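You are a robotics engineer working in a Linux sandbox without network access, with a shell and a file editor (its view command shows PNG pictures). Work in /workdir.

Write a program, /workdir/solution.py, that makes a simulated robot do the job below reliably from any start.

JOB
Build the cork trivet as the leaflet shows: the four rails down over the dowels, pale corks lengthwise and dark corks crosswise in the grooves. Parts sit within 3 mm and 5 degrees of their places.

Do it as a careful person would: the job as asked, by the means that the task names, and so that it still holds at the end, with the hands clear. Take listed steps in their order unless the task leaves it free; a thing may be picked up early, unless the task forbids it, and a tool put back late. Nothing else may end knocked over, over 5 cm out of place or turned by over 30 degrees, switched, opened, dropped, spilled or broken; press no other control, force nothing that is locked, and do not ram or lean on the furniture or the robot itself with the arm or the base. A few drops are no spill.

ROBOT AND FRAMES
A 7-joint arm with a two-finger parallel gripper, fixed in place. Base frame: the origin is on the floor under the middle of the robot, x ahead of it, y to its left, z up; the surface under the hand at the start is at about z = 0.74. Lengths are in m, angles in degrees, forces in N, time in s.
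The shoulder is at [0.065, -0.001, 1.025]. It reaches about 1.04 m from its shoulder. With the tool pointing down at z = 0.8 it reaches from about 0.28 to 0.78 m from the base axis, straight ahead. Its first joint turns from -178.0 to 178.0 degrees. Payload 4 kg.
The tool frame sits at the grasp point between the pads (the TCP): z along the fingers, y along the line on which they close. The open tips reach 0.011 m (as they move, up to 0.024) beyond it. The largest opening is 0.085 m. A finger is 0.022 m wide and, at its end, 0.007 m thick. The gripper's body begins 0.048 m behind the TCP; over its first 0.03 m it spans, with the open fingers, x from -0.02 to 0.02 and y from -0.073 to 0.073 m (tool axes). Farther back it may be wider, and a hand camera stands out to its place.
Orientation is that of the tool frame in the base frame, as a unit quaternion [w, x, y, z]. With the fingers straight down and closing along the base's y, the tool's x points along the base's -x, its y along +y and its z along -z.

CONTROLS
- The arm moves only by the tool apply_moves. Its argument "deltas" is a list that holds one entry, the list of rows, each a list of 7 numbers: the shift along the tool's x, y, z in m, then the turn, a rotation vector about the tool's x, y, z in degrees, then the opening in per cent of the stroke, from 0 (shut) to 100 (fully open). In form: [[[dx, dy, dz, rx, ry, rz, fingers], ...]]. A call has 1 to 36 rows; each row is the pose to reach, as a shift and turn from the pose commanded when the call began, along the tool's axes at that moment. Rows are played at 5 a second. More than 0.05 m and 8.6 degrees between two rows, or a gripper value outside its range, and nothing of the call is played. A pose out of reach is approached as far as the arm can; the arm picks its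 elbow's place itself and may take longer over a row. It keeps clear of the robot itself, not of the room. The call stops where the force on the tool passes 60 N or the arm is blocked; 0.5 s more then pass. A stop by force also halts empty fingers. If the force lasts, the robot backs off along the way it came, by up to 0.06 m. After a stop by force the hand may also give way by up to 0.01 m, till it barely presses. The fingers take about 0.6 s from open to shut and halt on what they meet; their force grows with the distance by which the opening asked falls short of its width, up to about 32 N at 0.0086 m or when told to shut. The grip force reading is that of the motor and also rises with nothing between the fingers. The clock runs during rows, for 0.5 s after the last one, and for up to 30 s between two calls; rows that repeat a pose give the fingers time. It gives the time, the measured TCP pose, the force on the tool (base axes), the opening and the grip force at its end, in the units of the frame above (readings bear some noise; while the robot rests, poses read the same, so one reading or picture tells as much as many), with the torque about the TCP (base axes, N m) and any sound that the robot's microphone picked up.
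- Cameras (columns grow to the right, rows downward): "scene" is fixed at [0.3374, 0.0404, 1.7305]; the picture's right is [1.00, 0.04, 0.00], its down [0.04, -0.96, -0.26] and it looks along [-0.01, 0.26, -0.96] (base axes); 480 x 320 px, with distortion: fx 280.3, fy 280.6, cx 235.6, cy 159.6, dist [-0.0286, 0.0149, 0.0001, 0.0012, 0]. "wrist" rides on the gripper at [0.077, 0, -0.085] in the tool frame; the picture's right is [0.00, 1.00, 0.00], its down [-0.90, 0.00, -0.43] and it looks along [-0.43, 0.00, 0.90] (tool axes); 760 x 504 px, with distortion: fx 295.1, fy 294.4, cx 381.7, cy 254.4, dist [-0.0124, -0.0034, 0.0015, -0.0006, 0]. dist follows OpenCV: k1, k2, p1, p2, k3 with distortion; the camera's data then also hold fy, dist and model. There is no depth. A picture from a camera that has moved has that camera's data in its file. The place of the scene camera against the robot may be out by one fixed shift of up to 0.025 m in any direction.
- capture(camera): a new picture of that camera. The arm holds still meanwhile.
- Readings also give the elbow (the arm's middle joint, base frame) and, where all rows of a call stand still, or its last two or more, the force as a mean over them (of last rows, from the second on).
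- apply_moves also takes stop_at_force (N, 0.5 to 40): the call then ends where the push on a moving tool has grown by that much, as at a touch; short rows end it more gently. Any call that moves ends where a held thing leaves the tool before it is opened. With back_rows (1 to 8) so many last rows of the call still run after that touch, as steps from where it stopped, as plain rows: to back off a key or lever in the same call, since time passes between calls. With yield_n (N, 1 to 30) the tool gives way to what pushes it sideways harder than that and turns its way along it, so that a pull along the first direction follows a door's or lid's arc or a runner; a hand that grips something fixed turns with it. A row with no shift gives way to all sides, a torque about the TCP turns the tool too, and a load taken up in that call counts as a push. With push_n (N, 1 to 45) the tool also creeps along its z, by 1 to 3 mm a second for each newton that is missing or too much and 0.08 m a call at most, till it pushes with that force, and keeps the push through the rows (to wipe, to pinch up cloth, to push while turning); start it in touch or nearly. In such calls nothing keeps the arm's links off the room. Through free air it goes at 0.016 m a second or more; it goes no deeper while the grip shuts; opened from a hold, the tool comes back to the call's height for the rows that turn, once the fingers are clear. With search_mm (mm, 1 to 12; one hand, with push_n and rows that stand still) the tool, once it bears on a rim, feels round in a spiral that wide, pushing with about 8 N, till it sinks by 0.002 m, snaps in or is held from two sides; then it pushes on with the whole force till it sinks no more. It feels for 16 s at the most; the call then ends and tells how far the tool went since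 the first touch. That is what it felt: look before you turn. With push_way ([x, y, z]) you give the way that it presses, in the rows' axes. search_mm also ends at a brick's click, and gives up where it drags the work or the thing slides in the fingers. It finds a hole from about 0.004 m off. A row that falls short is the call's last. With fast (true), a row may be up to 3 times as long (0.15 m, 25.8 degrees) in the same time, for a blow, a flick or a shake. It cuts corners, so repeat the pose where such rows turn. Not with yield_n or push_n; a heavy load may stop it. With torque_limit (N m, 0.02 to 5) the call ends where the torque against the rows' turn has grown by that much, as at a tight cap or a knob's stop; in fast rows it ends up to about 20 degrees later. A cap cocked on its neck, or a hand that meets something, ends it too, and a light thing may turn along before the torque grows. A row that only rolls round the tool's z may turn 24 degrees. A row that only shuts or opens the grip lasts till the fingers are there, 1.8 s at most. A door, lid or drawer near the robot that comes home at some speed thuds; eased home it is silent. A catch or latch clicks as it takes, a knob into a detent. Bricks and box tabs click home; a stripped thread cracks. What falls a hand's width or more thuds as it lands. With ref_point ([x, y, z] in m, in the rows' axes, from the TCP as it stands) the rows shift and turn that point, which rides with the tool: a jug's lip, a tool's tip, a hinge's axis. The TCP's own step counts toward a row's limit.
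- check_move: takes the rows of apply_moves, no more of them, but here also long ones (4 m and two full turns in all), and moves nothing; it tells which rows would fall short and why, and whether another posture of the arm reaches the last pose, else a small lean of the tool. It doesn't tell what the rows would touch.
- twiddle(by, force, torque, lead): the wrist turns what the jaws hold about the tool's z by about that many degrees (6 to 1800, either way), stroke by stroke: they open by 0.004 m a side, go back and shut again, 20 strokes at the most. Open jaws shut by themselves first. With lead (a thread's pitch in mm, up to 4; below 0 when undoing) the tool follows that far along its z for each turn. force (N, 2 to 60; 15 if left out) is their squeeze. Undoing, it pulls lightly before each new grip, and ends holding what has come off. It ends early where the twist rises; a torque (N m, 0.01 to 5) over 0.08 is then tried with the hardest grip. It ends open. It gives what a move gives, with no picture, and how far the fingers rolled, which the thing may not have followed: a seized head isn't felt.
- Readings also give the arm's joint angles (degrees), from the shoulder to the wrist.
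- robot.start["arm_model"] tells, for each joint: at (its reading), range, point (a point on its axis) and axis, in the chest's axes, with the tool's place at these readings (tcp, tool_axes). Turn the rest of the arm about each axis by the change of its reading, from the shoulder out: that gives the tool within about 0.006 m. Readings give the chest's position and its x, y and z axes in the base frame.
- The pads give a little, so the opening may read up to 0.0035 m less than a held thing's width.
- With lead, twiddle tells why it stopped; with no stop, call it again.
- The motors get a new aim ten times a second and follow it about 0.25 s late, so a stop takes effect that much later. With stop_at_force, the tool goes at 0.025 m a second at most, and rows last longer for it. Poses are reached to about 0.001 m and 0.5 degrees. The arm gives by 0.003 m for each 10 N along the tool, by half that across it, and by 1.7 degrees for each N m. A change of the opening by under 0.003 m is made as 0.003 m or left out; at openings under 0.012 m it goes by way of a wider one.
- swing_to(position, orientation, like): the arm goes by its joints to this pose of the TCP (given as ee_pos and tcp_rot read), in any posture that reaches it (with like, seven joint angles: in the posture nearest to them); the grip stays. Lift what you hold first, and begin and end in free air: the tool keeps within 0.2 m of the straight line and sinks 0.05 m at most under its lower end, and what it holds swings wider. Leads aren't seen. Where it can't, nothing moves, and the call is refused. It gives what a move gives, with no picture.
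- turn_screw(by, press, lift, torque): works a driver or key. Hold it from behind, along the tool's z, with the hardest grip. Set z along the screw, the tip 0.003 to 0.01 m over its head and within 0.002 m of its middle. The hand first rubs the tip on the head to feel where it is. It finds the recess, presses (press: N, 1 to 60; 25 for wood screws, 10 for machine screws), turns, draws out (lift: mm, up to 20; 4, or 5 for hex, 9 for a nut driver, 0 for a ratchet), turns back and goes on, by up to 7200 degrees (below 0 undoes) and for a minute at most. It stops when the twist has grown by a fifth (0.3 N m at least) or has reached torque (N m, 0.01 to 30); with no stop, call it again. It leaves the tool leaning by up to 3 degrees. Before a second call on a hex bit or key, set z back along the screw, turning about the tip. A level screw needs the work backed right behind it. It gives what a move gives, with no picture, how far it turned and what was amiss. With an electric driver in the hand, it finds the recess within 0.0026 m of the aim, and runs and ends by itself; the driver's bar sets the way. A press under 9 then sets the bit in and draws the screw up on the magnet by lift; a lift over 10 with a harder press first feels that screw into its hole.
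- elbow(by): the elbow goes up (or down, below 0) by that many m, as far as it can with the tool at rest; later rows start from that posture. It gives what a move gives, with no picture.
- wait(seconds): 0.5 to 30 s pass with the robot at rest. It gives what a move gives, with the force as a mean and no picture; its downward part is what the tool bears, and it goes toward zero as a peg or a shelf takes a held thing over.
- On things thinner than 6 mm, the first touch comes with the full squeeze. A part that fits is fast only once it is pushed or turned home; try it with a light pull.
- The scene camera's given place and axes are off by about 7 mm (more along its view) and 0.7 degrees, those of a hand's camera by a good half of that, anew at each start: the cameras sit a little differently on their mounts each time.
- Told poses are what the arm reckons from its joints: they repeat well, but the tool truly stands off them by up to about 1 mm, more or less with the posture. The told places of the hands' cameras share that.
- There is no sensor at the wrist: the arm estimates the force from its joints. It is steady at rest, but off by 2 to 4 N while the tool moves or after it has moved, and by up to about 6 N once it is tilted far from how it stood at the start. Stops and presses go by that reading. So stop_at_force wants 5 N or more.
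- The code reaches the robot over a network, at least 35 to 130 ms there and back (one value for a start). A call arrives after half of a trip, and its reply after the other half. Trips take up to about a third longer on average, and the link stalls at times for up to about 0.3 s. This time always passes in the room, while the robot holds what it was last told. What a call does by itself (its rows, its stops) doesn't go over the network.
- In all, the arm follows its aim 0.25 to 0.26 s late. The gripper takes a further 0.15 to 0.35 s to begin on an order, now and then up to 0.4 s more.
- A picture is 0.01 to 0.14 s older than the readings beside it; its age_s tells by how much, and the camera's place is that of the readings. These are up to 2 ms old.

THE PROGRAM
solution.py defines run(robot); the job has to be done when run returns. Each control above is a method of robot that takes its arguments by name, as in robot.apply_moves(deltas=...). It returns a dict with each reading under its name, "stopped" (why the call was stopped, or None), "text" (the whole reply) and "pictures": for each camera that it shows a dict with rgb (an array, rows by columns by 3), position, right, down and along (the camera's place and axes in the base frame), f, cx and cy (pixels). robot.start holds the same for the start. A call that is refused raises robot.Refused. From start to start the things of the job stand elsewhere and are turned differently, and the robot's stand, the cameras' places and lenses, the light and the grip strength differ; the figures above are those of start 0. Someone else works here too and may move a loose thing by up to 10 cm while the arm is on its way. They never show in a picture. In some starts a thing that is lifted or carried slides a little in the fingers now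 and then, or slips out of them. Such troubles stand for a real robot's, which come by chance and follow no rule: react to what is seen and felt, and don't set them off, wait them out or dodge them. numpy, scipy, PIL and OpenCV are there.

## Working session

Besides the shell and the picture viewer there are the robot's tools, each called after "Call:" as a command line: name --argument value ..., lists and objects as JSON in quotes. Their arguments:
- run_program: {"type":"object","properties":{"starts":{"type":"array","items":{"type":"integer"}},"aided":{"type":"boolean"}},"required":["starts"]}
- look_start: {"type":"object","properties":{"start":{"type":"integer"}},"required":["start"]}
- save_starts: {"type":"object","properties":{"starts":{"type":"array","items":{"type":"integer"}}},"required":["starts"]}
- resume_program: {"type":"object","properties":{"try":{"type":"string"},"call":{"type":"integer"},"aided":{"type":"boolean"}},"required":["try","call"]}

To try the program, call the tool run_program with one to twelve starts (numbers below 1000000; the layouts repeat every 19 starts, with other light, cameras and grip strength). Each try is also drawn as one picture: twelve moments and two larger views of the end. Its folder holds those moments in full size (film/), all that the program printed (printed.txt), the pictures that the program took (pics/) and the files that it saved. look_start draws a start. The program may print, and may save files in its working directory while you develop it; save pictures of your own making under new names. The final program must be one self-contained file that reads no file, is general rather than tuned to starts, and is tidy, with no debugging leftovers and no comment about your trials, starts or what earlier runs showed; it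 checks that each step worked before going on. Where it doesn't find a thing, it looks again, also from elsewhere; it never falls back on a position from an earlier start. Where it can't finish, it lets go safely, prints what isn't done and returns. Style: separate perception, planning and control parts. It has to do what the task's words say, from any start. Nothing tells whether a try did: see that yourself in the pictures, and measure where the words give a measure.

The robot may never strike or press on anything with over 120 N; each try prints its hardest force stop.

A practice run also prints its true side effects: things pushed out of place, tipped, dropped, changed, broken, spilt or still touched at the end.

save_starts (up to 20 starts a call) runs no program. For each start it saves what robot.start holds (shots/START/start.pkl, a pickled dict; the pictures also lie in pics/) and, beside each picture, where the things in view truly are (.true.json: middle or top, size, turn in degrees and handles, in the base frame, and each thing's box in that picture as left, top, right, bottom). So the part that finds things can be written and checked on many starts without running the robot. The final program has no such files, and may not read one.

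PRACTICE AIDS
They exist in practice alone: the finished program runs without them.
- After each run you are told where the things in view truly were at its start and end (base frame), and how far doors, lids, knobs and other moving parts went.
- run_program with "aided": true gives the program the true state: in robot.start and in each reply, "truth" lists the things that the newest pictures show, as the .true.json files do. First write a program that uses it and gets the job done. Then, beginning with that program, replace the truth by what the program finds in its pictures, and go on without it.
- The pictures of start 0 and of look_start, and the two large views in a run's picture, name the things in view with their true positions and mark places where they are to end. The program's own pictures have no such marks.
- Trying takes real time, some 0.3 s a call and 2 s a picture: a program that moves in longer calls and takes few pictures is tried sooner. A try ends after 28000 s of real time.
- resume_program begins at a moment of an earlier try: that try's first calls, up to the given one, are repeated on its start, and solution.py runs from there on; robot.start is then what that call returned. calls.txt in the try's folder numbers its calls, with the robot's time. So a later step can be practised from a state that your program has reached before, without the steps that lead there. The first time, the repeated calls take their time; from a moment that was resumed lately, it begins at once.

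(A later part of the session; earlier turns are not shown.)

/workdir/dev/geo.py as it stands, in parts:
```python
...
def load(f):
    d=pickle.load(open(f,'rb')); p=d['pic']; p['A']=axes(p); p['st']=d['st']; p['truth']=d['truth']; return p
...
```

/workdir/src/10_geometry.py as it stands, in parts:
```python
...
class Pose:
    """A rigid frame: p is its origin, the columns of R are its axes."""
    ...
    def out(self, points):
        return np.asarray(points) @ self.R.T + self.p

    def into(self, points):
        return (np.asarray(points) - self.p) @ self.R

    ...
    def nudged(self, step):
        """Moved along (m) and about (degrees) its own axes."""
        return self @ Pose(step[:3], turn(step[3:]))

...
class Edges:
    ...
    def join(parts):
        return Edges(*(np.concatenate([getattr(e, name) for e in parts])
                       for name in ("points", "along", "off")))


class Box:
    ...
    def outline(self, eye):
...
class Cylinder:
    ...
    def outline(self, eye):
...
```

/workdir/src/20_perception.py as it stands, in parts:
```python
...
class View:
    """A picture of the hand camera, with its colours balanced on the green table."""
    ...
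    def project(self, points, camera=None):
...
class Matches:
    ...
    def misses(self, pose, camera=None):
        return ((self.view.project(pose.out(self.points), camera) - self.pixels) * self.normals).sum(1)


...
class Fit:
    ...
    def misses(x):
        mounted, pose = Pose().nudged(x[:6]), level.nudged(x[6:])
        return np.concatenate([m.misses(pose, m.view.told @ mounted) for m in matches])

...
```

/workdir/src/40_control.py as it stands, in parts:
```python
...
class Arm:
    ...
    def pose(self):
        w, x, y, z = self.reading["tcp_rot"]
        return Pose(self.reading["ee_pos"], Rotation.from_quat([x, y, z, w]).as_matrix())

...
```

Call:
run_program --starts '[0]' --aided true

```text
start 0: the program ran to its end; ended at 297 s after 226 calls; force stops 0; side effects: none; picture: runs/005_start0/film.png
truly, at the start (base frame, m): trivet board middle [0.347, 0.417, 0.752], turned -45.0 degrees; pale trivet cork middle [-0.012, 0.553, 0.756], turned 60.0 degrees; pale trivet cork middle [0.014, 0.604, 0.756], turned 63.0 degrees; pale trivet cork middle [0.04, 0.655, 0.756], turned 66.0 degrees; pale trivet cork middle [0.064, 0.514, 0.756], turned 60.0 degrees; pale trivet cork middle [0.09, 0.565, 0.756], turned 63.0 degrees; pale trivet cork middle [0.115, 0.616, 0.756], turned 66.0 degrees; dark trivet cork middle [0.42, 0.136, 0.756], turned 148.0 degrees; dark trivet cork middle [0.469, 0.109, 0.756], turned 151.0 degrees; dark trivet cork middle [0.519, 0.081, 0.756], turned 154.0 degrees; dark trivet cork middle [0.461, 0.211, 0.756], turned 148.0 degrees; dark trivet cork middle [0.511, 0.183, 0.756], turned 151.0 degrees; dark trivet cork middle [0.56, 0.155, 0.756], turned 154.0 degrees; long frame rail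 middle [0.231, 0.279, 0.748], turned -33.0 degrees; long frame rail middle [0.256, 0.355, 0.748], turned -42.0 degrees; short frame rail middle [0.307, 0.585, 0.748], turned 62.0 degrees
truly, at the end (base frame, m): trivet board middle [0.336, 0.426, 0.752], turned -44.0 degrees; pale trivet cork middle [0.267, 0.434, 0.76], turned -134.0 degrees; pale trivet cork middle [0.287, 0.455, 0.76], turned -134.0 degrees; pale trivet cork middle [0.344, 0.437, 0.76], turned -134.0 degrees; pale trivet cork middle [0.476, 0.565, 0.752], turned -141.0 degrees; pale trivet cork middle [0.346, 0.357, 0.76], turned -134.0 degrees; pale trivet cork middle [0.367, 0.376, 0.76], turned -134.0 degrees; dark trivet cork middle [0.209, 0.633, 0.752], turned 137.0 degrees; dark trivet cork middle [0.304, 0.493, 0.787], turned -42.0 degrees; dark trivet cork middle [0.323, 0.395, 0.766], turned -108.0 degrees; dark trivet cork middle [0.305, 0.415, 0.765], turned -106.0 degrees; dark trivet cork middle [0.371, 0.417, 0.781], turned 6.0 degrees; dark trivet cork middle [0.396, 0.391, 0.78], turned 109.0 degrees; long frame rail middle [0.29, 0.378, 0.756], turned -44.0 degrees; long frame rail middle [0.356, 0.456, 0.767], turned -42.0 degrees; short frame rail middle [0.258, 0.503, 0.748], turned 46.0 degrees
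9 0.0
cork 0.9736842105263158 76 [-0.31, -1.53, -2.14, 0.0, 0.22, -1.24]
  [206 apply_moves] None ['mean force: [0.17, 0.33, -0.03]'] [0.5098, 0.1841, 0.7785] [0.1, 0.6, -0.6]
[206] grip 264.9 [0.5098, 0.1841, 0.7785] [38.5, 45.0, 25.9, 98.3, -26.7, 43.0, -29.4] F [0.1, 0.6, -0.6] g 0.0491 32.0
[208] over 271.7 [0.4117, 0.3828, 0.8135] [38.4, 43.8, -14.9, 89.3, 14.1, 48.2, 75.3] F [-0.3, 1.3, -1.7] g 0.0491 31.6
hold 0.6470588235294118 51 [0.39, -0.96, 0.33, -0.0, -0.27, -0.51]
board 0.32211538461538464 208 [0.16, -0.23, 0.05, 0.0, -0.01, -0.01]
  [210 apply_moves] stopped in row 4: the force on the tool changed by as much as was asked; the commanded pose now lies on the row's line, as far along as the tool got ["stopped in row 4: the force on the tool changed by as much as was asked; the commanded pose now lies on the row's line, as far along as the tool got"] [0.4117, 0.3827, 0.8095] [1.1, 0.7, -0.6]
[210] insert 273.3 [0.4117, 0.3827, 0.8095] [38.4, 44.2, -14.9, 89.6, 14.2, 47.6, 75.1] F [1.1, 0.7, -0.6] g 0.0491 32.2
  [211 apply_moves] None ['mean force: [1.23, 0.88, -0.83]'] [0.4117, 0.3826, 0.8095] [1.3, 1.0, -0.9]
released 0.0 [0.0, 0.0, 0.0, 0.0, 0.0, 0.0]
[214] hover 280.8 [0.5601, 0.1545, 0.8283] [31.4, 43.2, 24.2, 88.5, -20.9, 52.7, -26.1] F [-0.8, 0.2, -0.7] g 0.0639 0.0
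cork 0.9605263157894737 76 [-0.89, -0.89, -2.54, 0.0, 0.01, -1.12]
  [217 apply_moves] None ['mean force: [0.69, 2.65, 1.39]'] [0.5595, 0.1563, 0.7789] [0.6, 2.5, 1.2]
[217] grip 284.2 [0.5595, 0.1563, 0.7789] [31.0, 47.8, 22.8, 90.1, -22.8, 46.8, -26.4] F [0.6, 2.5, 1.2] g 0.0491 31.9
[219] over 291.0 [0.3915, 0.4027, 0.8142] [40.1, 44.5, -17.0, 88.3, 15.3, 49.4, 71.4] F [2.3, -1.2, 2.1] g 0.0491 31.9
hold 0.7307692307692307 52 [0.19, -1.03, 0.97, 0.0, -0.18, -0.15]
board 0.19138755980861244 209 [0.16, -1.7, -0.08, -0.0, -0.01, 0.57]
  [221 apply_moves] stopped in row 4: the force on the tool changed by as much as was asked; the commanded pose now lies on the row's line, as far along as the tool got ["stopped in row 4: the force on the tool changed by as much as was asked; the commanded pose now lies on the row's line, as far along as the tool got"] [0.392, 0.4022, 0.8101] [1.4, -0.4, 2.4]
[221] insert 292.6 [0.392, 0.4022, 0.8101] [40.6, 44.8, -16.6, 88.6, 15.8, 48.9, 70.6] F [1.4, -0.4, 2.4] g 0.0491 31.9
  [222 apply_moves] None ['mean force: [1.35, 0.37, 0.27]'] [0.3908, 0.4028, 0.8092] [1.5, 1.0, -0.7]
released 0.21621621621621623 [-1.04, -0.31, 0.06, -0.0, -0.48, 0.37]
```

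```bash
cd /workdir; grep -v "mean force" runs/005_start0/printed.txt | cut -c1-210 | head -120
```

```text
[1] swing 3.0 [0.4342, 0.3572, 1.0492] [28.7, 34.3, -7.6, 62.0, -14.6, 90.7, 110.9] F [0.8, 0.8, -0.3] g 0.0852 0.1
[1.0737988 1.0568352 1.0994304]
[3] cal 5.2 [0.4192, 0.3825, 0.8362] [28.7, 50.8, -11.2, 74.3, -13.8, 68.7, 125.1] F [0.7, 0.1, 0.5] g 0.0852 0.1
0.99 400 [-0.16, -0.56, 8.87, -0.17, 0.24, 0.3]
[5] cal 7.5 [0.3579, 0.3881, 0.8575] [62.5, 37.5, 12.3, 91.0, -4.2, 54.7, 60.6] F [0.9, 0.1, 0.6] g 0.0852 0.0
0.9460916442048517 371 [-3.64, 0.48, 7.41, -0.3, -0.03, 0.24]
[7] cal 9.9 [0.3283, 0.3903, 0.8818] [73.2, 33.7, 27.1, 95.7, -17.5, 55.1, 15.5] F [-0.2, 0.9, 0.4] g 0.0852 0.0
0.9781553398058253 412 [-0.97, 2.41, 7.67, -0.08, 0.05, 0.25]
[9] cal 12.2 [0.3166, 0.4169, 0.8556] [78.2, 41.5, 37.6, 91.4, -31.8, 61.5, -29.4] F [1.2, 0.4, 2.2] g 0.0852 0.0
0.9630606860158312 379 [2.72, 2.61, 7.42, -0.05, 0.15, 0.22]
[11] cal 14.6 [0.2893, 0.4738, 0.8379] [104.1, 61.6, 60.3, 75.9, -27.2, 72.3, -94.4] F [-0.2, -0.7, 2.3] g 0.0852 0.0
0.9570707070707071 396 [0.28, -0.6, 8.65, -0.15, -0.22, 0.19]
mount [0.46, 0.03, 7.75, -0.03, -0.39, 1.25] [0.34653904 0.41648697 0.74089376] -46.040607966850956 0.24037747891594385
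[14] hover 21.3 [0.2311, 0.2792, 0.8213] [55.1, 25.0, -4.3, 126.5, 4.0, 28.6, 84.2] F [1.3, -0.7, 0.4] g 0.0343 0.0
rail 0.9884393063583815 173 [1.54, -1.15, 0.06, 1.3, 0.63, -0.77]
[16] down 22.8 [0.231, 0.2765, 0.7723] [55.7, 32.5, -3.2, 129.1, 5.7, 18.5, 82.8] F [0.1, 1.9, 1.8] g 0.0343 0.0
[17] grip 23.9 [0.231, 0.2765, 0.7725] [55.7, 32.5, -3.2, 129.1, 5.7, 18.5, 82.8] F [-0.1, 2.2, 2.0] g 0.016 31.8
[18] lift 25.3 [0.2316, 0.2772, 0.8127] [54.2, 26.2, -5.0, 127.2, 5.1, 26.6, 83.3] F [-0.7, 0.3, -2.0] g 0.016 32.0
hold 0.9891304347826086 92 [-0.2, -1.05, -0.83, -0.23, -0.68, -0.63]
[20] over 26.9 [0.3003, 0.3708, 0.8074] [56.3, 36.7, -0.6, 104.6, 0.3, 39.9, 77.7] F [0.5, 0.5, 0.7] g 0.016 32.3
hold 0.8021978021978022 91 [0.14, 0.27, 1.43, -0.19, 0.9, -0.03]
board 0.9163179916317992 239 [1.33, -0.77, -0.21, 0.16, -0.04, -0.03]
rail vs seat [-0.36, 1.19, 29.04, -0.61, 0.84, -0.19]
hold 0.7362637362637363 91 [-1.09, -0.15, -0.83, 0.0, -1.59, 0.09]
board 0.9788135593220338 236 [-0.09, 0.18, 0.11, 0.1, 0.0, 0.03]
rail vs seat [-1.37, -0.61, 22.43, 0.08, -1.4, 0.14]
[24] insert 29.5 [0.3011, 0.369, 0.7854] [55.5, 38.7, -1.2, 106.6, 0.6, 34.9, 78.1] F [-0.6, 0.3, 0.0] g 0.016 32.3
rail vs seat [0.97, 0.87, 6.28, 0.14, 0.79, 0.05]
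[26] open 30.7 [0.3011, 0.3688, 0.785] [55.5, 38.7, -1.3, 106.6, 0.6, 34.8, 78.1] F [-0.2, 0.3, -0.4] g 0.024 0.0
released 0.76 [0.9, 0.54, 4.61, -0.09, 2.24, -0.06]
  [30 apply_moves] stopped in row 8: the force on the tool changed by as much as was asked; the commanded pose now lies on the row's line, as far along as the tool got ["stopped in row 8: the force on the tool 
[30] press 35.2 [0.301, 0.3693, 0.7877] [55.1, 38.5, -1.9, 106.4, 1.3, 35.3, 77.4] F [-1.5, 1.5, 0.8] g 0.0 26.0
pressed 0.8472222222222222 [2.33, 0.42, 7.52, -0.11, -0.06, 0.0]
[33] hover 38.0 [0.2563, 0.3542, 0.8224] [58.3, 31.5, -3.5, 111.8, 3.0, 37.0, 74.3] F [-0.8, 0.4, 2.6] g 0.034 0.0
rail 0.9884393063583815 173 [1.17, -1.08, 0.31, 1.3, 0.68, -1.11]
[35] down 39.4 [0.2561, 0.354, 0.7715] [58.7, 37.9, -3.0, 113.8, 3.7, 28.8, 72.6] F [-1.5, 1.8, 1.2] g 0.034 0.0
[36] grip 41.0 [0.2561, 0.3539, 0.7715] [58.7, 37.9, -3.0, 113.8, 3.7, 28.8, 72.6] F [-1.6, 1.9, 1.1] g 0.016 32.1
[37] lift 42.4 [0.2554, 0.3542, 0.8122] [59.2, 32.6, -2.3, 112.6, 2.1, 35.1, 73.9] F [-0.2, 0.8, -1.8] g 0.016 31.7
hold 0.978021978021978 91 [-0.05, 0.5, -1.07, -0.3, -0.79, -1.16]
  [39 apply_moves] stopped in row 7: the held thing left the tool; the commanded pose is now the measured one ['stopped in row 7: the held thing left the tool; the commanded pose is now the measured one'] [0.39
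[39] over 44.2 [0.3941, 0.46, 0.8118] [52.9, 49.0, -1.6, 76.0, 1.2, 56.3, 80.6] F [-1.2, 0.1, -0.2] g 0.0 26.2
hold 0.203125 64 [0.02, 0.85, -0.08, -0.01, -0.06, -0.17]
board 0.6268656716417911 268 [-1.81, 0.52, -0.1, -0.11, -0.05, 0.1]
rail vs seat [2.7, -0.36, 32.6, 0.02, 0.08, -0.11]
hold 0.23529411764705882 68 [0.01, -1.32, -0.06, 0.01, -0.33, -0.06]
board 0.6038461538461538 260 [-0.23, -0.53, -0.21, -0.06, -0.03, -0.04]
rail vs seat [0.41, -1.0, 22.92, 0.2, -0.17, -0.03]
[43] insert 46.7 [0.3927, 0.4626, 0.7849] [53.1, 51.3, -1.7, 76.7, 1.5, 53.1, 80.1] F [1.1, 0.8, -0.9] g 0.0 25.7
rail vs seat [-0.91, -1.27, 5.37, 0.28, 0.04, -0.34]
[45] open 48.0 [0.393, 0.4629, 0.7851] [52.8, 51.6, -2.0, 76.2, 1.3, 53.7, 80.4] F [1.2, 1.0, 0.3] g 0.024 0.0
released 0.20809248554913296 [1.58, -0.33, 1.41, 0.19, -1.02, -0.06]
[49] press 52.4 [0.393, 0.4625, 0.7794] [52.5, 52.1, -2.6, 76.4, 1.8, 53.0, 80.1] F [1.0, -0.8, 0.2] g 0.0 25.3
pressed 0.3368421052631579 [1.82, -0.39, 2.13, 0.17, 0.05, -0.09]
[52] hover 56.8 [0.3064, 0.5853, 0.8211] [74.2, 56.6, 16.7, 58.3, -14.6, 67.2, 3.3] F [-0.4, 0.6, 0.4] g 0.034 0.1
rail 0.9671052631578947 152 [-0.3, 0.15, -0.56, 1.43, -0.5, -0.69]
[54] down 58.3 [0.3072, 0.5849, 0.7714] [73.8, 59.9, 15.7, 60.9, -15.3, 61.0, 3.0] F [-1.3, 1.5, 0.3] g 0.034 0.1
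[55] grip 59.5 [0.3071, 0.5848, 0.7716] [73.9, 59.9, 15.8, 60.9, -15.3, 61.0, 3.0] F [-1.6, 1.2, 0.6] g 0.016 30.9
[56] lift 60.9 [0.3076, 0.5844, 0.8121] [73.8, 56.8, 15.9, 59.4, -14.4, 65.4, 2.4] F [1.1, 1.4, -1.2] g 0.016 31.7
hold 0.8909090909090909 110 [-0.26, 0.14, -0.42, 0.27, 0.52, -1.41]
[58] over 62.5 [0.2805, 0.4844, 0.8064] [78.8, 46.1, 21.3, 86.6, -17.2, 51.0, -7.3] F [0.4, -0.8, 0.8] g 0.016 31.4
hold 0.7909090909090909 110 [0.1, 0.33, 0.7, 0.22, -0.7, 0.05]
board 0.7611548556430446 381 [0.09, -1.17, 0.03, -0.07, -0.13, -0.01]
rail vs seat [1.2, 0.47, 28.39, 0.4, -0.81, 0.04]
hold 0.7272727272727273 110 [0.15, -0.05, 0.24, 0.14, -0.05, 0.16]
board 0.7636363636363637 385 [0.03, 0.23, 0.17, -0.04, -0.05, 0.01]
rail vs seat [1.11, 0.92, 28.25, 0.63, -0.8, 0.04]
  [62 apply_moves] stopped in row 5: the force on the tool changed by as much as was asked; the commanded pose now lies on the row's line, as far along as the tool got ["stopped in row 5: the force on the tool 
[62] insert 65.1 [0.279, 0.4846, 0.8001] [78.9, 47.1, 21.1, 85.8, -16.8, 51.7, -7.9] F [0.4, 1.5, 2.9] g 0.016 32.0
rail vs seat [0.35, 0.61, 21.71, 0.11, -0.48, 0.27]
[64] open 66.4 [0.28, 0.4842, 0.8004] [78.5, 47.3, 21.0, 85.1, -16.9, 52.6, -7.9] F [0.4, 0.9, 1.7] g 0.024 0.1
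released 0.4861111111111111 [-0.05, -0.59, -3.09, 0.19, 0.47, -0.06]
[68] press 71.3 [0.2798, 0.4834, 0.7801] [77.8, 49.0, 19.7, 85.9, -16.9, 50.0, -8.0] F [-0.4, -0.2, 1.0] g 0.0 25.6
pressed 0.5168539325842697 [0.14, -0.74, -0.21, 0.21, -0.07, 0.01]
[71] hover 75.0 [0.428, 0.303, 0.8219] [51.2, 38.6, 18.3, 98.4, -15.8, 45.9, 19.4] F [-0.5, 0.7, -0.5] g 0.034 0.1
rail 0.9916666666666667 120 [1.26, -0.41, -1.11, 0.04, 0.1, -0.58]
[73] down 76.4 [0.4266, 0.3027, 0.7722] [50.5, 43.4, 17.0, 101.0, -19.0, 38.2, 21.7] F [0.2, -0.3, 2.3] g 0.034 0.2
[74] grip 77.8 [0.4266, 0.3027, 0.7722] [50.5, 43.4, 17.0, 101.0, -19.0, 38.2, 21.7] F [0.0, -0.1, 2.0] g 0.016 31.7
[75] lift 79.1 [0.4266, 0.3023, 0.8123] [51.4, 39.2, 18.5, 99.7, -16.8, 43.6, 20.0] F [0.7, -0.6, -1.9] g 0.016 31.8
hold 0.9431818181818182 88 [0.23, -0.63, -0.16, 0.02, -0.46, -1.09]
[77] over 80.6 [0.4102, 0.3497, 0.8087] [56.5, 41.2, 18.2, 96.1, -16.7, 44.7, 14.4] F [1.1, -1.7, 2.4] g 0.016 31.9
hold 0.8865979381443299 97 [0.19, -0.38, 0.04, -0.0, 0.13, 0.03]
board 0.24645892351274787 353 [0.37, -2.1, -0.05, 0.0, 0.02, -0.05]
rail vs seat [2.81, 1.13, 28.19, -0.46, 0.15, 179.86]
hold 0.8876404494382022 89 [0.34, 0.13, -0.09, 0.0, -0.02, -0.08]
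board 0.27586206896551724 348 [-0.0, -0.69, -0.22, 0.02, 0.04, -0.1]
rail vs seat [0.07, -0.92, 22.69, 0.57, 0.23, 179.99]
  [81 apply_moves] stopped in row 4: the force on the tool changed by as much as was asked; the commanded pose now lies on the row's line, as far along as the tool got ["stopped in row 4: the force on the tool 
[81] insert 83.1 [0.409, 0.3466, 0.7983] [56.6, 42.1, 18.7, 97.0, -18.0, 43.4, 15.7] F [0.3, 0.7, 2.4] g 0.016 31.3
rail vs seat [0.34, -0.32, 18.14, 2.64, -0.11, -179.89]
[83] open 84.6 [0.409, 0.3466, 0.7983] [56.6, 42.1, 18.7, 97.0, -18.0, 43.4, 15.7] F [0.2, 0.7, 2.6] g 0.024 0.1
released 0.5916666666666667 [-0.01, -0.3, 8.16, 0.02, -3.33, 0.11]
  [87 apply_moves] stopped in row 8: the force on the tool changed by as much as was asked; the commanded pose now lies on the row's line, as far along as the tool got ["stopped in row 8: the force on the tool 
[87] press 89.0 [0.4085, 0.3458, 0.8046] [56.3, 41.2, 18.3, 97.2, -17.3, 43.6, 15.2] F [-0.1, -1.3, 1.7] g 0.0 22.3
pressed 0.6136363636363636 [-0.07, -1.26, 12.36, 0.13, -1.32, -0.38]
[90] hover 93.8 [-0.0138, 0.5523, 0.8308] [105.9, 45.8, 15.5, 79.9, -13.8, 56.3, -27.2] F [0.3, -2.2, 2.1] g 0.0636 0.0
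cork 0.9342105263157895 76 [-0.57, 0.92, -1.22, -0.0, -0.1, -1.03]
[93] grip 96.9 [-0.011, 0.552, 0.779] [106.1, 50.1, 15.7, 82.3, -15.7, 49.6, -26.2] F [0.0, 2.1, 1.7] g 0.0491 32.0
[95] over 101.0 [0.2752, 0.4233, 0.8113] [75.4, 39.5, 19.0, 99.3, -16.8, 44.1, -3.8] F [-0.9, 0.1, 2.8] g 0.0491 31.6
hold 0.96 50 [0.11, 0.33, 0.05, -0.0, 0.14, -0.2]
board 0.37337662337662336 308 [0.62, 1.31, 0.24, 0.01, 0.07, 0.16]
[97] insert 102.8 [0.2764, 0.4258, 0.7909] [74.8, 41.8, 18.1, 99.7, -17.8, 41.4, -3.7] F [-0.4, -0.3, 1.8] g 0.0491 31.3
released 0.6052631578947368 [0.48, -0.68, 1.66, -0.0, 0.33, -0.25]
[101] hover 107.8 [0.0128, 0.6022, 0.8295] [101.9, 51.4, 16.2, 68.0, -14.6, 62.4, -21.8] F [1.5, -1.1, -0.5] g 0.0639 0.1
cork 0.9473684210526315 76 [-0.61, 1.14, -1.21, -0.0, -0.23, -0.99]
[104] grip 111.1 [0.015, 0.6029, 0.778] [101.7, 55.8, 15.5, 69.2, -15.1, 57.4, -22.5] F [-0.4, 0.7, 0.9] g 0.0491 32.2
[106] over 115.4 [0.296, 0.4442, 0.8108] [73.7, 42.4, 18.4, 92.8, -15.6, 48.0, -5.4] F [-0.2, 0.9, 1.0] g 0.0491 31.6
hold 0.98 50 [0.35, 0.36, -0.06, 0.0, 0.3, -0.56]
board 0.40707964601769914 339 [0.32, 1.76, -0.44, 0.08, -0.06, 0.16]
[108] insert 117.1 [0.2951, 0.4448, 0.7895] [73.0, 44.3, 17.3, 93.9, -16.4, 44.7, -4.7] F [-0.3, 1.0, 0.9] g 0.0491 31.1
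released 0.6447368421052632 [-0.05, -0.36, 0.77, -0.0, 0.37, -0.26]
[112] hover 122.3 [0.0388, 0.6532, 0.8284] [97.0, 58.7, 13.9, 51.6, -12.5, 71.2, -19.5] F [-1.4, 0.5, -0.2] g 0.0639 0.0
cork 0.9473684210526315 76 [-0.0, 1.51, -1.14, 0.0, 0.03, -0.96]
[115] grip 125.8 [0.0395, 0.6539, 0.7787] [97.5, 61.8, 14.8, 54.6, -14.4, 64.9, -18.7] F [0.9, -0.2, 1.8] g 0.0491 31.8
[117] over 130.5 [0.3518, 0.4218, 0.812] [66.2, 42.9, 18.1, 91.4, -16.6, 48.3, 2.4] F [0.5, 0.1, 0.5] g 0.0491 32.1
hold 0.9423076923076923 52 [0.28, 0.36, -0.29, -0.0, 0.02, 0.19]
board 0.21107266435986158 289 [-0.54, -1.63, 0.19, 0.01, 0.03, 0.11]
[119] insert 132.6 [0.3543, 0.4236, 0.7902] [65.8, 45.0, 17.4, 91.9, -16.9, 45.3, 3.0] F [0.1, -1.2, 0.3] g 0.0491 31.5
released 0.5657894736842105 [0.21, 0.14, 5.87, 0.0, -0.09, 0.11]
[123] hover 138.1 [0.0637, 0.5128, 0.8293] [98.9, 41.1, 15.5, 90.5, -13.2, 50.2, -18.7] F [0.4, -1.2, -0.7] g 0.0639 0.0
cork 0.9605263157894737 76 [-0.02, 0.41, -1.33, 0.0, 0.18, -0.9]
```

View /workdir/runs/005_start0/film.png

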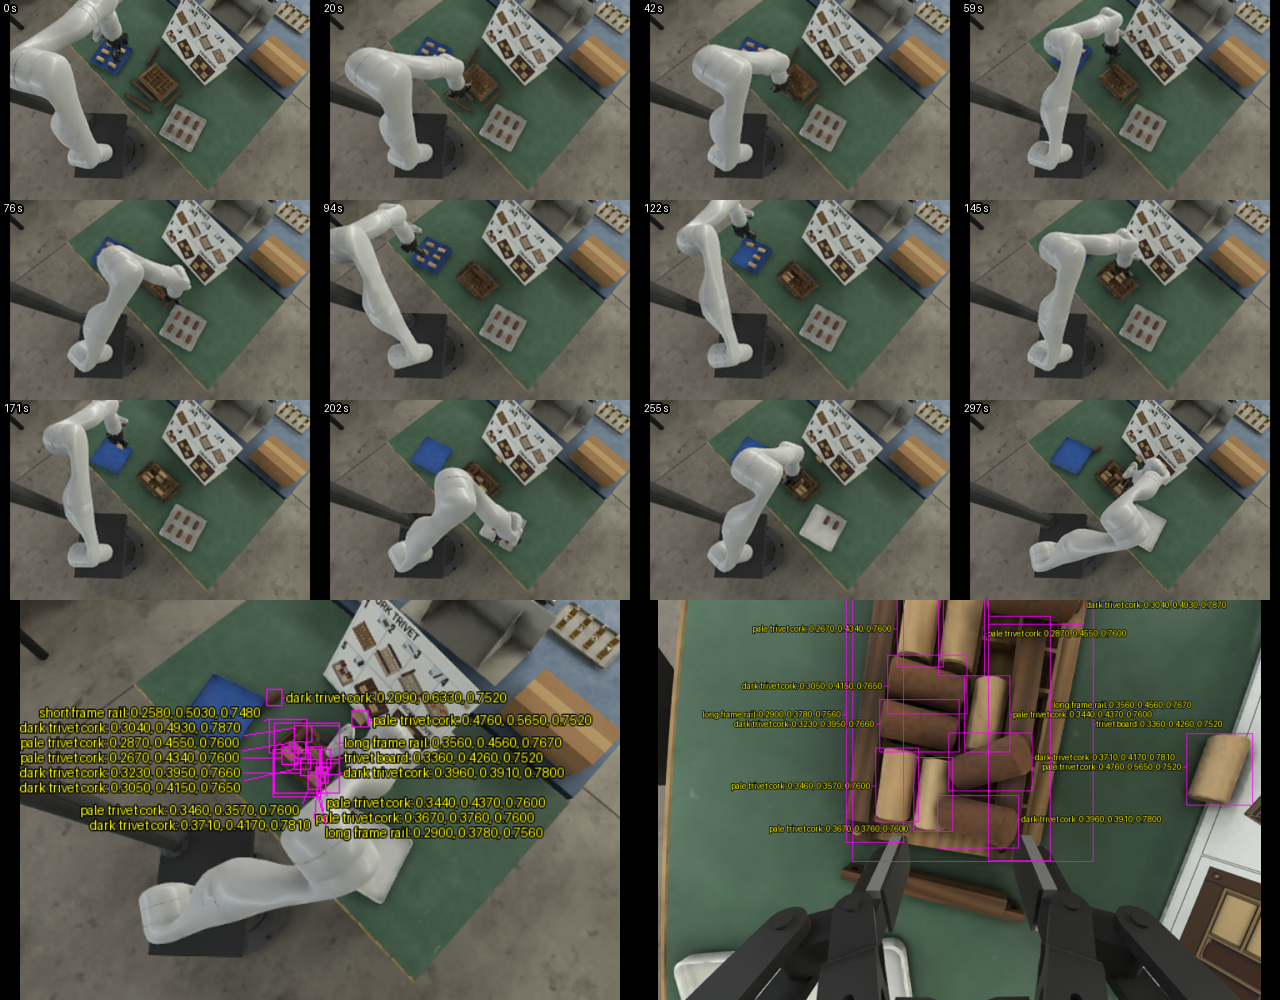

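```bash
cd /workdir; cat > dev/off.py <<'EOF'
"""offline helpers"""
import sys,glob,json,pickle,os
exec(''.join(open(f).read() for f in sorted(glob.glob('/workdir/src/*.py'))))
np.set_printoptions(linewidth=200,suppress=True,precision=3)
def mm(step): return np.round(np.r_[np.array(step[:3])*1e3,step[3:]],2).tolist()
class Run:
    def __init__(s,d,mount=None):
        s.d=d if d.startswith('/') else '/workdir/runs/'+d; s.log=pickle.load(open(s.d+'/log.pkl','rb')); s.mount=mount or Pose(); s.gains=None
        s.caps=[i for i,l in enumerate(s.log) if l[0]=='capture']
    def pic(s,n,cam='wrist'):
        p=json.load(open(f'{s.d}/pics/{n:03d}_{cam}.json'))
        for k in('position','right','down','along','dist'): p[k]=np.array(p[k])
        p['rgb']=cv2.imread(f'{s.d}/pics/{n:03d}_{cam}.png')[:,:,::-1].copy(); return p
    def reading(s,n):
        while not(isinstance(s.log[n][2],dict) and 'ee_pos' in s.log[n][2]): n-=1
        return s.log[n][2]
    def view(s,n):
        r=s.reading(n); w,x,y,z=r['tcp_rot']
        v=View(s.pic(n),Pose(r['ee_pos'],Rotation.from_quat([x,y,z,w]).as_matrix()),r['grip_width'],s.mount,s.gains)
        if s.gains is None: s.gains=v.gains
        return v
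def draw(view,fits=(),crop=None,k=1,mask=False,gamma=0.75,things=()):
    im=np.clip((np.clip(view.picture['rgb']*view.gains,0,255)/255.)**gamma*255,0,255).astype(np.uint8)[:,:,::-1].copy()
    if mask: im[view.clear<.5]=(im[view.clear<.5]*.6+np.array([80,0,0])).astype(np.uint8)
    x0,y0=0,0
    if crop: x0,y0,w,h=crop; im=im[y0:y0+h,x0:x0+w]
    im=cv2.resize(im,None,fx=k,fy=k,interpolation=cv2.INTER_CUBIC)
    def dot(q,c,r=1): cv2.circle(im,(int(((q[0]-x0+.5)*k-.5)*16),int(((q[1]-y0+.5)*k-.5)*16)),int(16*r),c,-1,cv2.LINE_AA,4)
    for f in fits:
        for m in f.matches:
            if not len(m.points) or m.view is not view: continue
            r=m.misses(f.pose)
            for q,p,e in zip(view.project(f.pose.out(m.points)),m.pixels,r):
                dot(q,(0,255,255) if abs(e)<1 else (255,0,255))
                if abs(e)>=1: dot(p,(0,0,255))
    for t in things:
        e=t.shape.outline(t.pose.into(view.camera.p))
        for q in view.project(t.pose.out(e.points)):
            if abs(q).max()<2000: dot(q,(255,255,0))
    return im
def sheet(ims,cols,name='/workdir/v/a.png'):
    h=max(i.shape[0] for i in ims); w=max(i.shape[1] for i in ims)
    ims=[np.pad(i,((0,h-i.shape[0]),(0,w-i.shape[1]),(0,0))) for i in ims]
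    while len(ims)%cols: ims.append(ims[0]*0)
    cv2.imwrite(name,np.vstack([np.hstack(ims[i:i+cols]) for i in range(0,len(ims),cols)]))
EOF
cat > dev/t1.py <<'EOF'
exec(open('/workdir/dev/off.py').read())
r=Run('005_start0',Pose().nudged(np.array([.00028,-.00042,.0077,-.099,-.015,.36])))
print(r.caps)
r.view(2)
sheet([draw(r.view(n),mask=True) for n in (19,23,25,28,32,40)],2)
sheet([draw(r.view(n),mask=True) for n in (57,61,91,96,100,111)],2,'/workdir/v/b.png')
print(r.log[39][2]['text'])
print(r.log[30][2]['text'])
EOF
python3 dev/t1.py
```

```text
[2, 4, 6, 8, 10, 12, 15, 19, 21, 23, 25, 28, 32, 34, 38, 40, 42, 44, 47, 51, 53, 57, 59, 61, 63, 66, 70, 72, 76, 78, 80, 82, 85, 89, 91, 96, 100, 102, 107, 111, 113, 118, 122, 124, 129, 133, 135, 140, 144, 146, 151, 155, 157, 163, 167, 169, 174, 178, 180, 185, 189, 192, 198, 202, 204, 209, 213, 215, 220, 224, 226]Traceback (most recent call last):
  File "/workdir/dev/t1.py", line 5, in <module>
    sheet([draw(r.view(n),mask=True) for n in (19,23,25,28,32,40)],2)
                ~~~~~~^^^
  File "<string>", line 19, in view
  File "<string>", line 11, in pic
FileNotFoundError: [Errno 2] No such file or directory: '/workdir/runs/005_start0/pics/019_wrist.json'
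```

View /workdir/v/a.png

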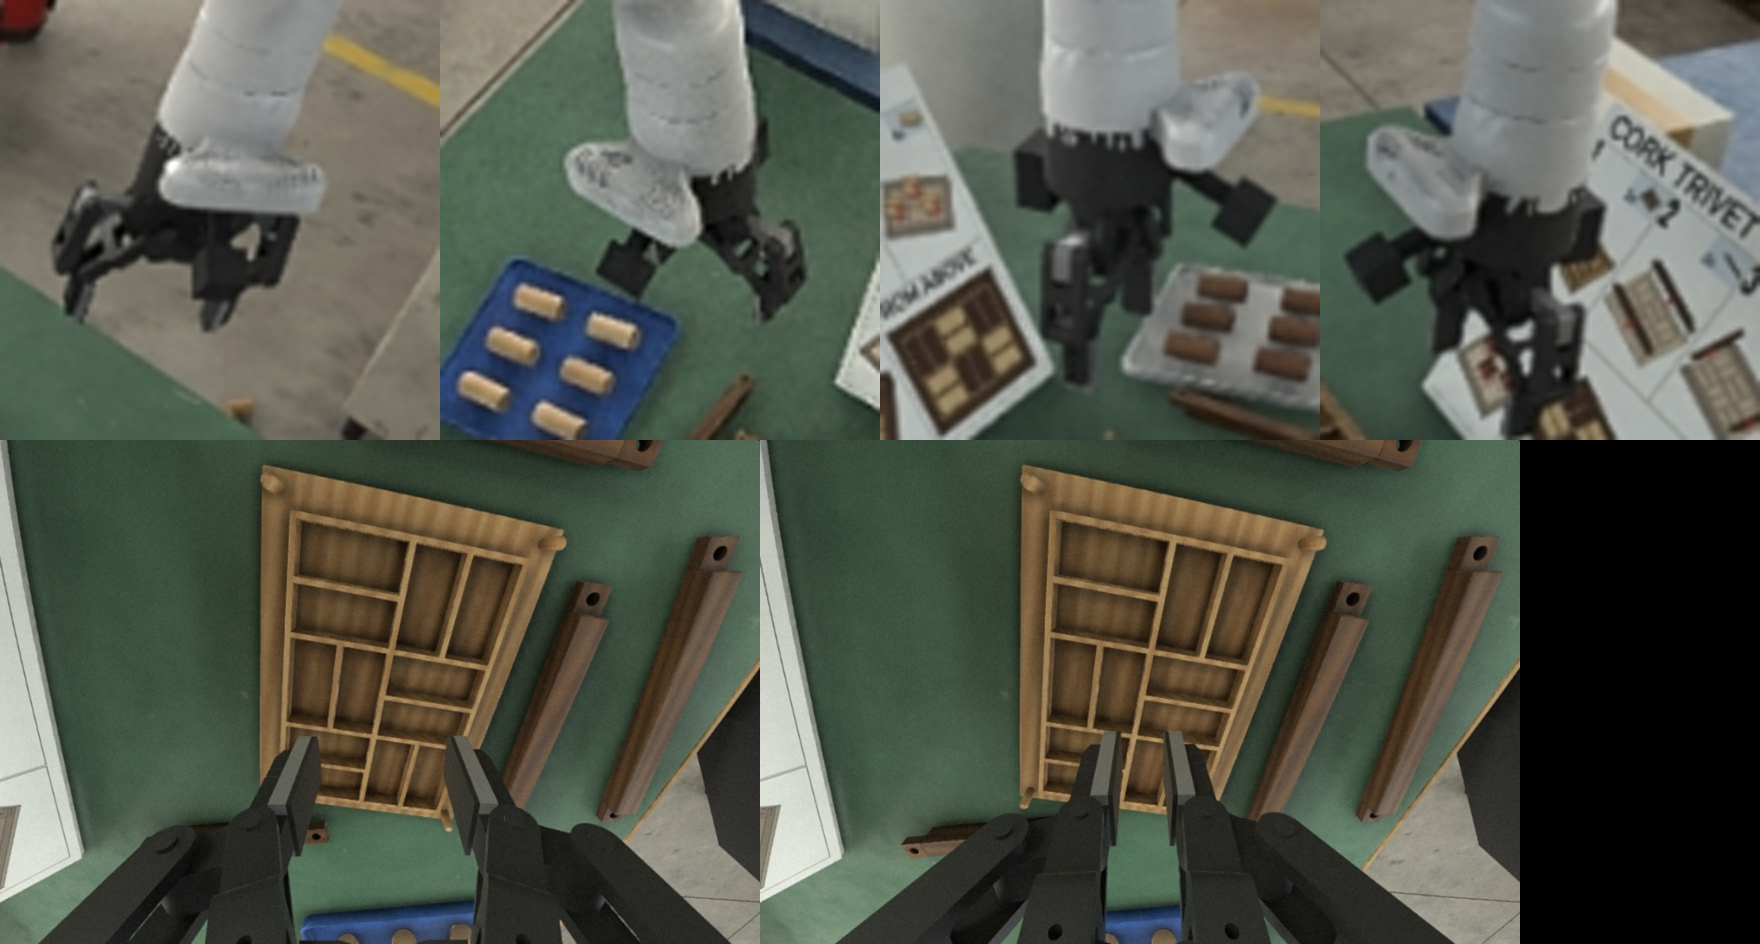

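```bash
cd /workdir; ls runs/005_start0/pics | grep json | tr '\n' ' '; head -30 runs/005_start0/calls.txt | tr '\n' ';'; du -sh runs/*; df -h . | tail -1
```

```text
000_scene.json 000_wrist.json 002_wrist.json 005_wrist.json 007_wrist.json 009_wrist.json 012_wrist.json 014_wrist.json 018_wrist.json 023_wrist.json 025_wrist.json 027_wrist.json 029_wrist.json 033_wrist.json 038_wrist.json 040_wrist.json 045_wrist.json 047_wrist.json 049_wrist.json 051_wrist.json 055_wrist.json 060_wrist.json 062_wrist.json 067_wrist.json 069_wrist.json 071_wrist.json 074_wrist.json 077_wrist.json 082_wrist.json 084_wrist.json 089_wrist.json 091_wrist.json 094_wrist.json 096_wrist.json 099_wrist.json 104_wrist.json 107_wrist.json 113_wrist.json 117_wrist.json 120_wrist.json 126_wrist.json 130_wrist.json 133_wrist.json 139_wrist.json 143_wrist.json 146_wrist.json 151_wrist.json 156_wrist.json 158_wrist.json 164_wrist.json 169_wrist.json 171_wrist.json 177_wrist.json 181_wrist.json 184_wrist.json 191_wrist.json 195_wrist.json 197_wrist.json 203_wrist.json 208_wrist.json 210_wrist.json 216_wrist.json 220_wrist.json 223_wrist.json 230_wrist.json 235_wrist.json 237_wrist.json 243_wrist.json 247_wrist.json 249_wrist.json 255_wrist.json 259_wrist.json 261_wrist.json 1 3.0 s swing_to;2 3.0 s capture;3 5.2 s apply_moves;4 5.2 s capture;5 7.5 s apply_moves;6 7.5 s capture;7 9.9 s apply_moves;8 10.0 s capture;9 12.2 s apply_moves;10 12.3 s capture;11 14.6 s apply_moves;12 14.6 s capture;13 19.6 s apply_moves;14 21.3 s apply_moves;15 21.4 s capture;16 22.8 s apply_moves;17 23.9 s apply_moves;18 25.3 s apply_moves;19 25.3 s capture;20 26.9 s apply_moves;21 27.0 s capture;22 27.8 s apply_moves;23 27.9 s capture;24 29.5 s apply_moves;25 29.5 s capture;26 30.7 s apply_moves;27 31.7 s apply_moves;28 31.7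 s capture;29 32.9 s apply_moves;30 35.2 s apply_moves;804K	runs/002_start1
35M	runs/003_start3
32M	runs/004_start0
32M	runs/004_start3
44M	runs/005_start0
/dev/vda        252G  1.6G   80G   2% /
```

```bash
cd /workdir; python3 - <<'EOF'
s=open('dev/off.py').read()
s=s.replace("""    def pic(s,n,cam='wrist'):
        p=json.load(open(f'{s.d}/pics/{n:03d}_{cam}.json'))""","""        fs=sorted(glob.glob(s.d+'/pics/*.json'),key=lambda f:int(os.path.basename(f).split('_')[0]))
        fs=[f[:-5] for f in fs if not os.path.basename(f).startswith('000') and 'true' not in f]
        s.files=dict(zip(s.caps[::-1],fs[::-1])); s.files[0]=s.d+'/pics/000_wrist'
    def pic(s,n):
        p=json.load(open(s.files[n]+'.json'))""").replace("cv2.imread(f'{s.d}/pics/{n:03d}_{cam}.png')","cv2.imread(s.files[n]+'.png')")
open('dev/off.py','w').write(s)
EOF
python3 dev/t1.py
```

```text
[2, 4, 6, 8, 10, 12, 15, 19, 21, 23, 25, 28, 32, 34, 38, 40, 42, 44, 47, 51, 53, 57, 59, 61, 63, 66, 70, 72, 76, 78, 80, 82, 85, 89, 91, 96, 100, 102, 107, 111, 113, 118, 122, 124, 129, 133, 135, 140, 144, 146, 151, 155, 157, 163, 167, 169, 174, 178, 180, 185, 189, 192, 198, 202, 204, 209, 213, 215, 220, 224, 226]
t: 44.2
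ee_pos: [0.3941, 0.46, 0.8118]
tcp_rot: [-0.004, 0.381, 0.925, -0.01]
ft_force: [-1.2, 0.1, -0.2]
ft_torque: [0.06, -0.16, -0.13]
grip_width: 0.0
grip_force: 26.2
joint angles: [52.9, 49.0, -1.6, 76.0, 1.2, 56.3, 80.6]
elbow: [0.256, 0.2499, 1.3012]
joints allow a turn about the tool's z of: [300.0, -130.0]
chest position: [0.0001, -0.0001, 1.0249]
chest axes: [[1.0, 0.0, 0.0], [0.0, 1.0, 0.0], [0.0, 0.0, 1.0]]
stopped in row 7: the held thing left the tool; the commanded pose is now the measured one
t: 35.2
ee_pos: [0.301, 0.3693, 0.7877]
tcp_rot: [-0.004, 0.383, 0.924, -0.001]
ft_force: [-1.5, 1.5, 0.8]
ft_torque: [-0.22, -0.25, -0.01]
grip_width: 0.0
grip_force: 26.0
joint angles: [55.1, 38.5, -1.9, 106.4, 1.3, 35.3, 77.4]
elbow: [0.2139, 0.2119, 1.3541]
joints allow a turn about the tool's z of: [310.0, -150.0]
chest position: [0.0001, -0.0001, 1.0249]
chest axes: [[1.0, 0.0, 0.0], [0.0, 1.0, 0.0], [0.0, 0.0, 1.0]]
stopped in row 8: the force on the tool changed by as much as was asked; the commanded pose now lies on the row's line, as far along as the tool got
```

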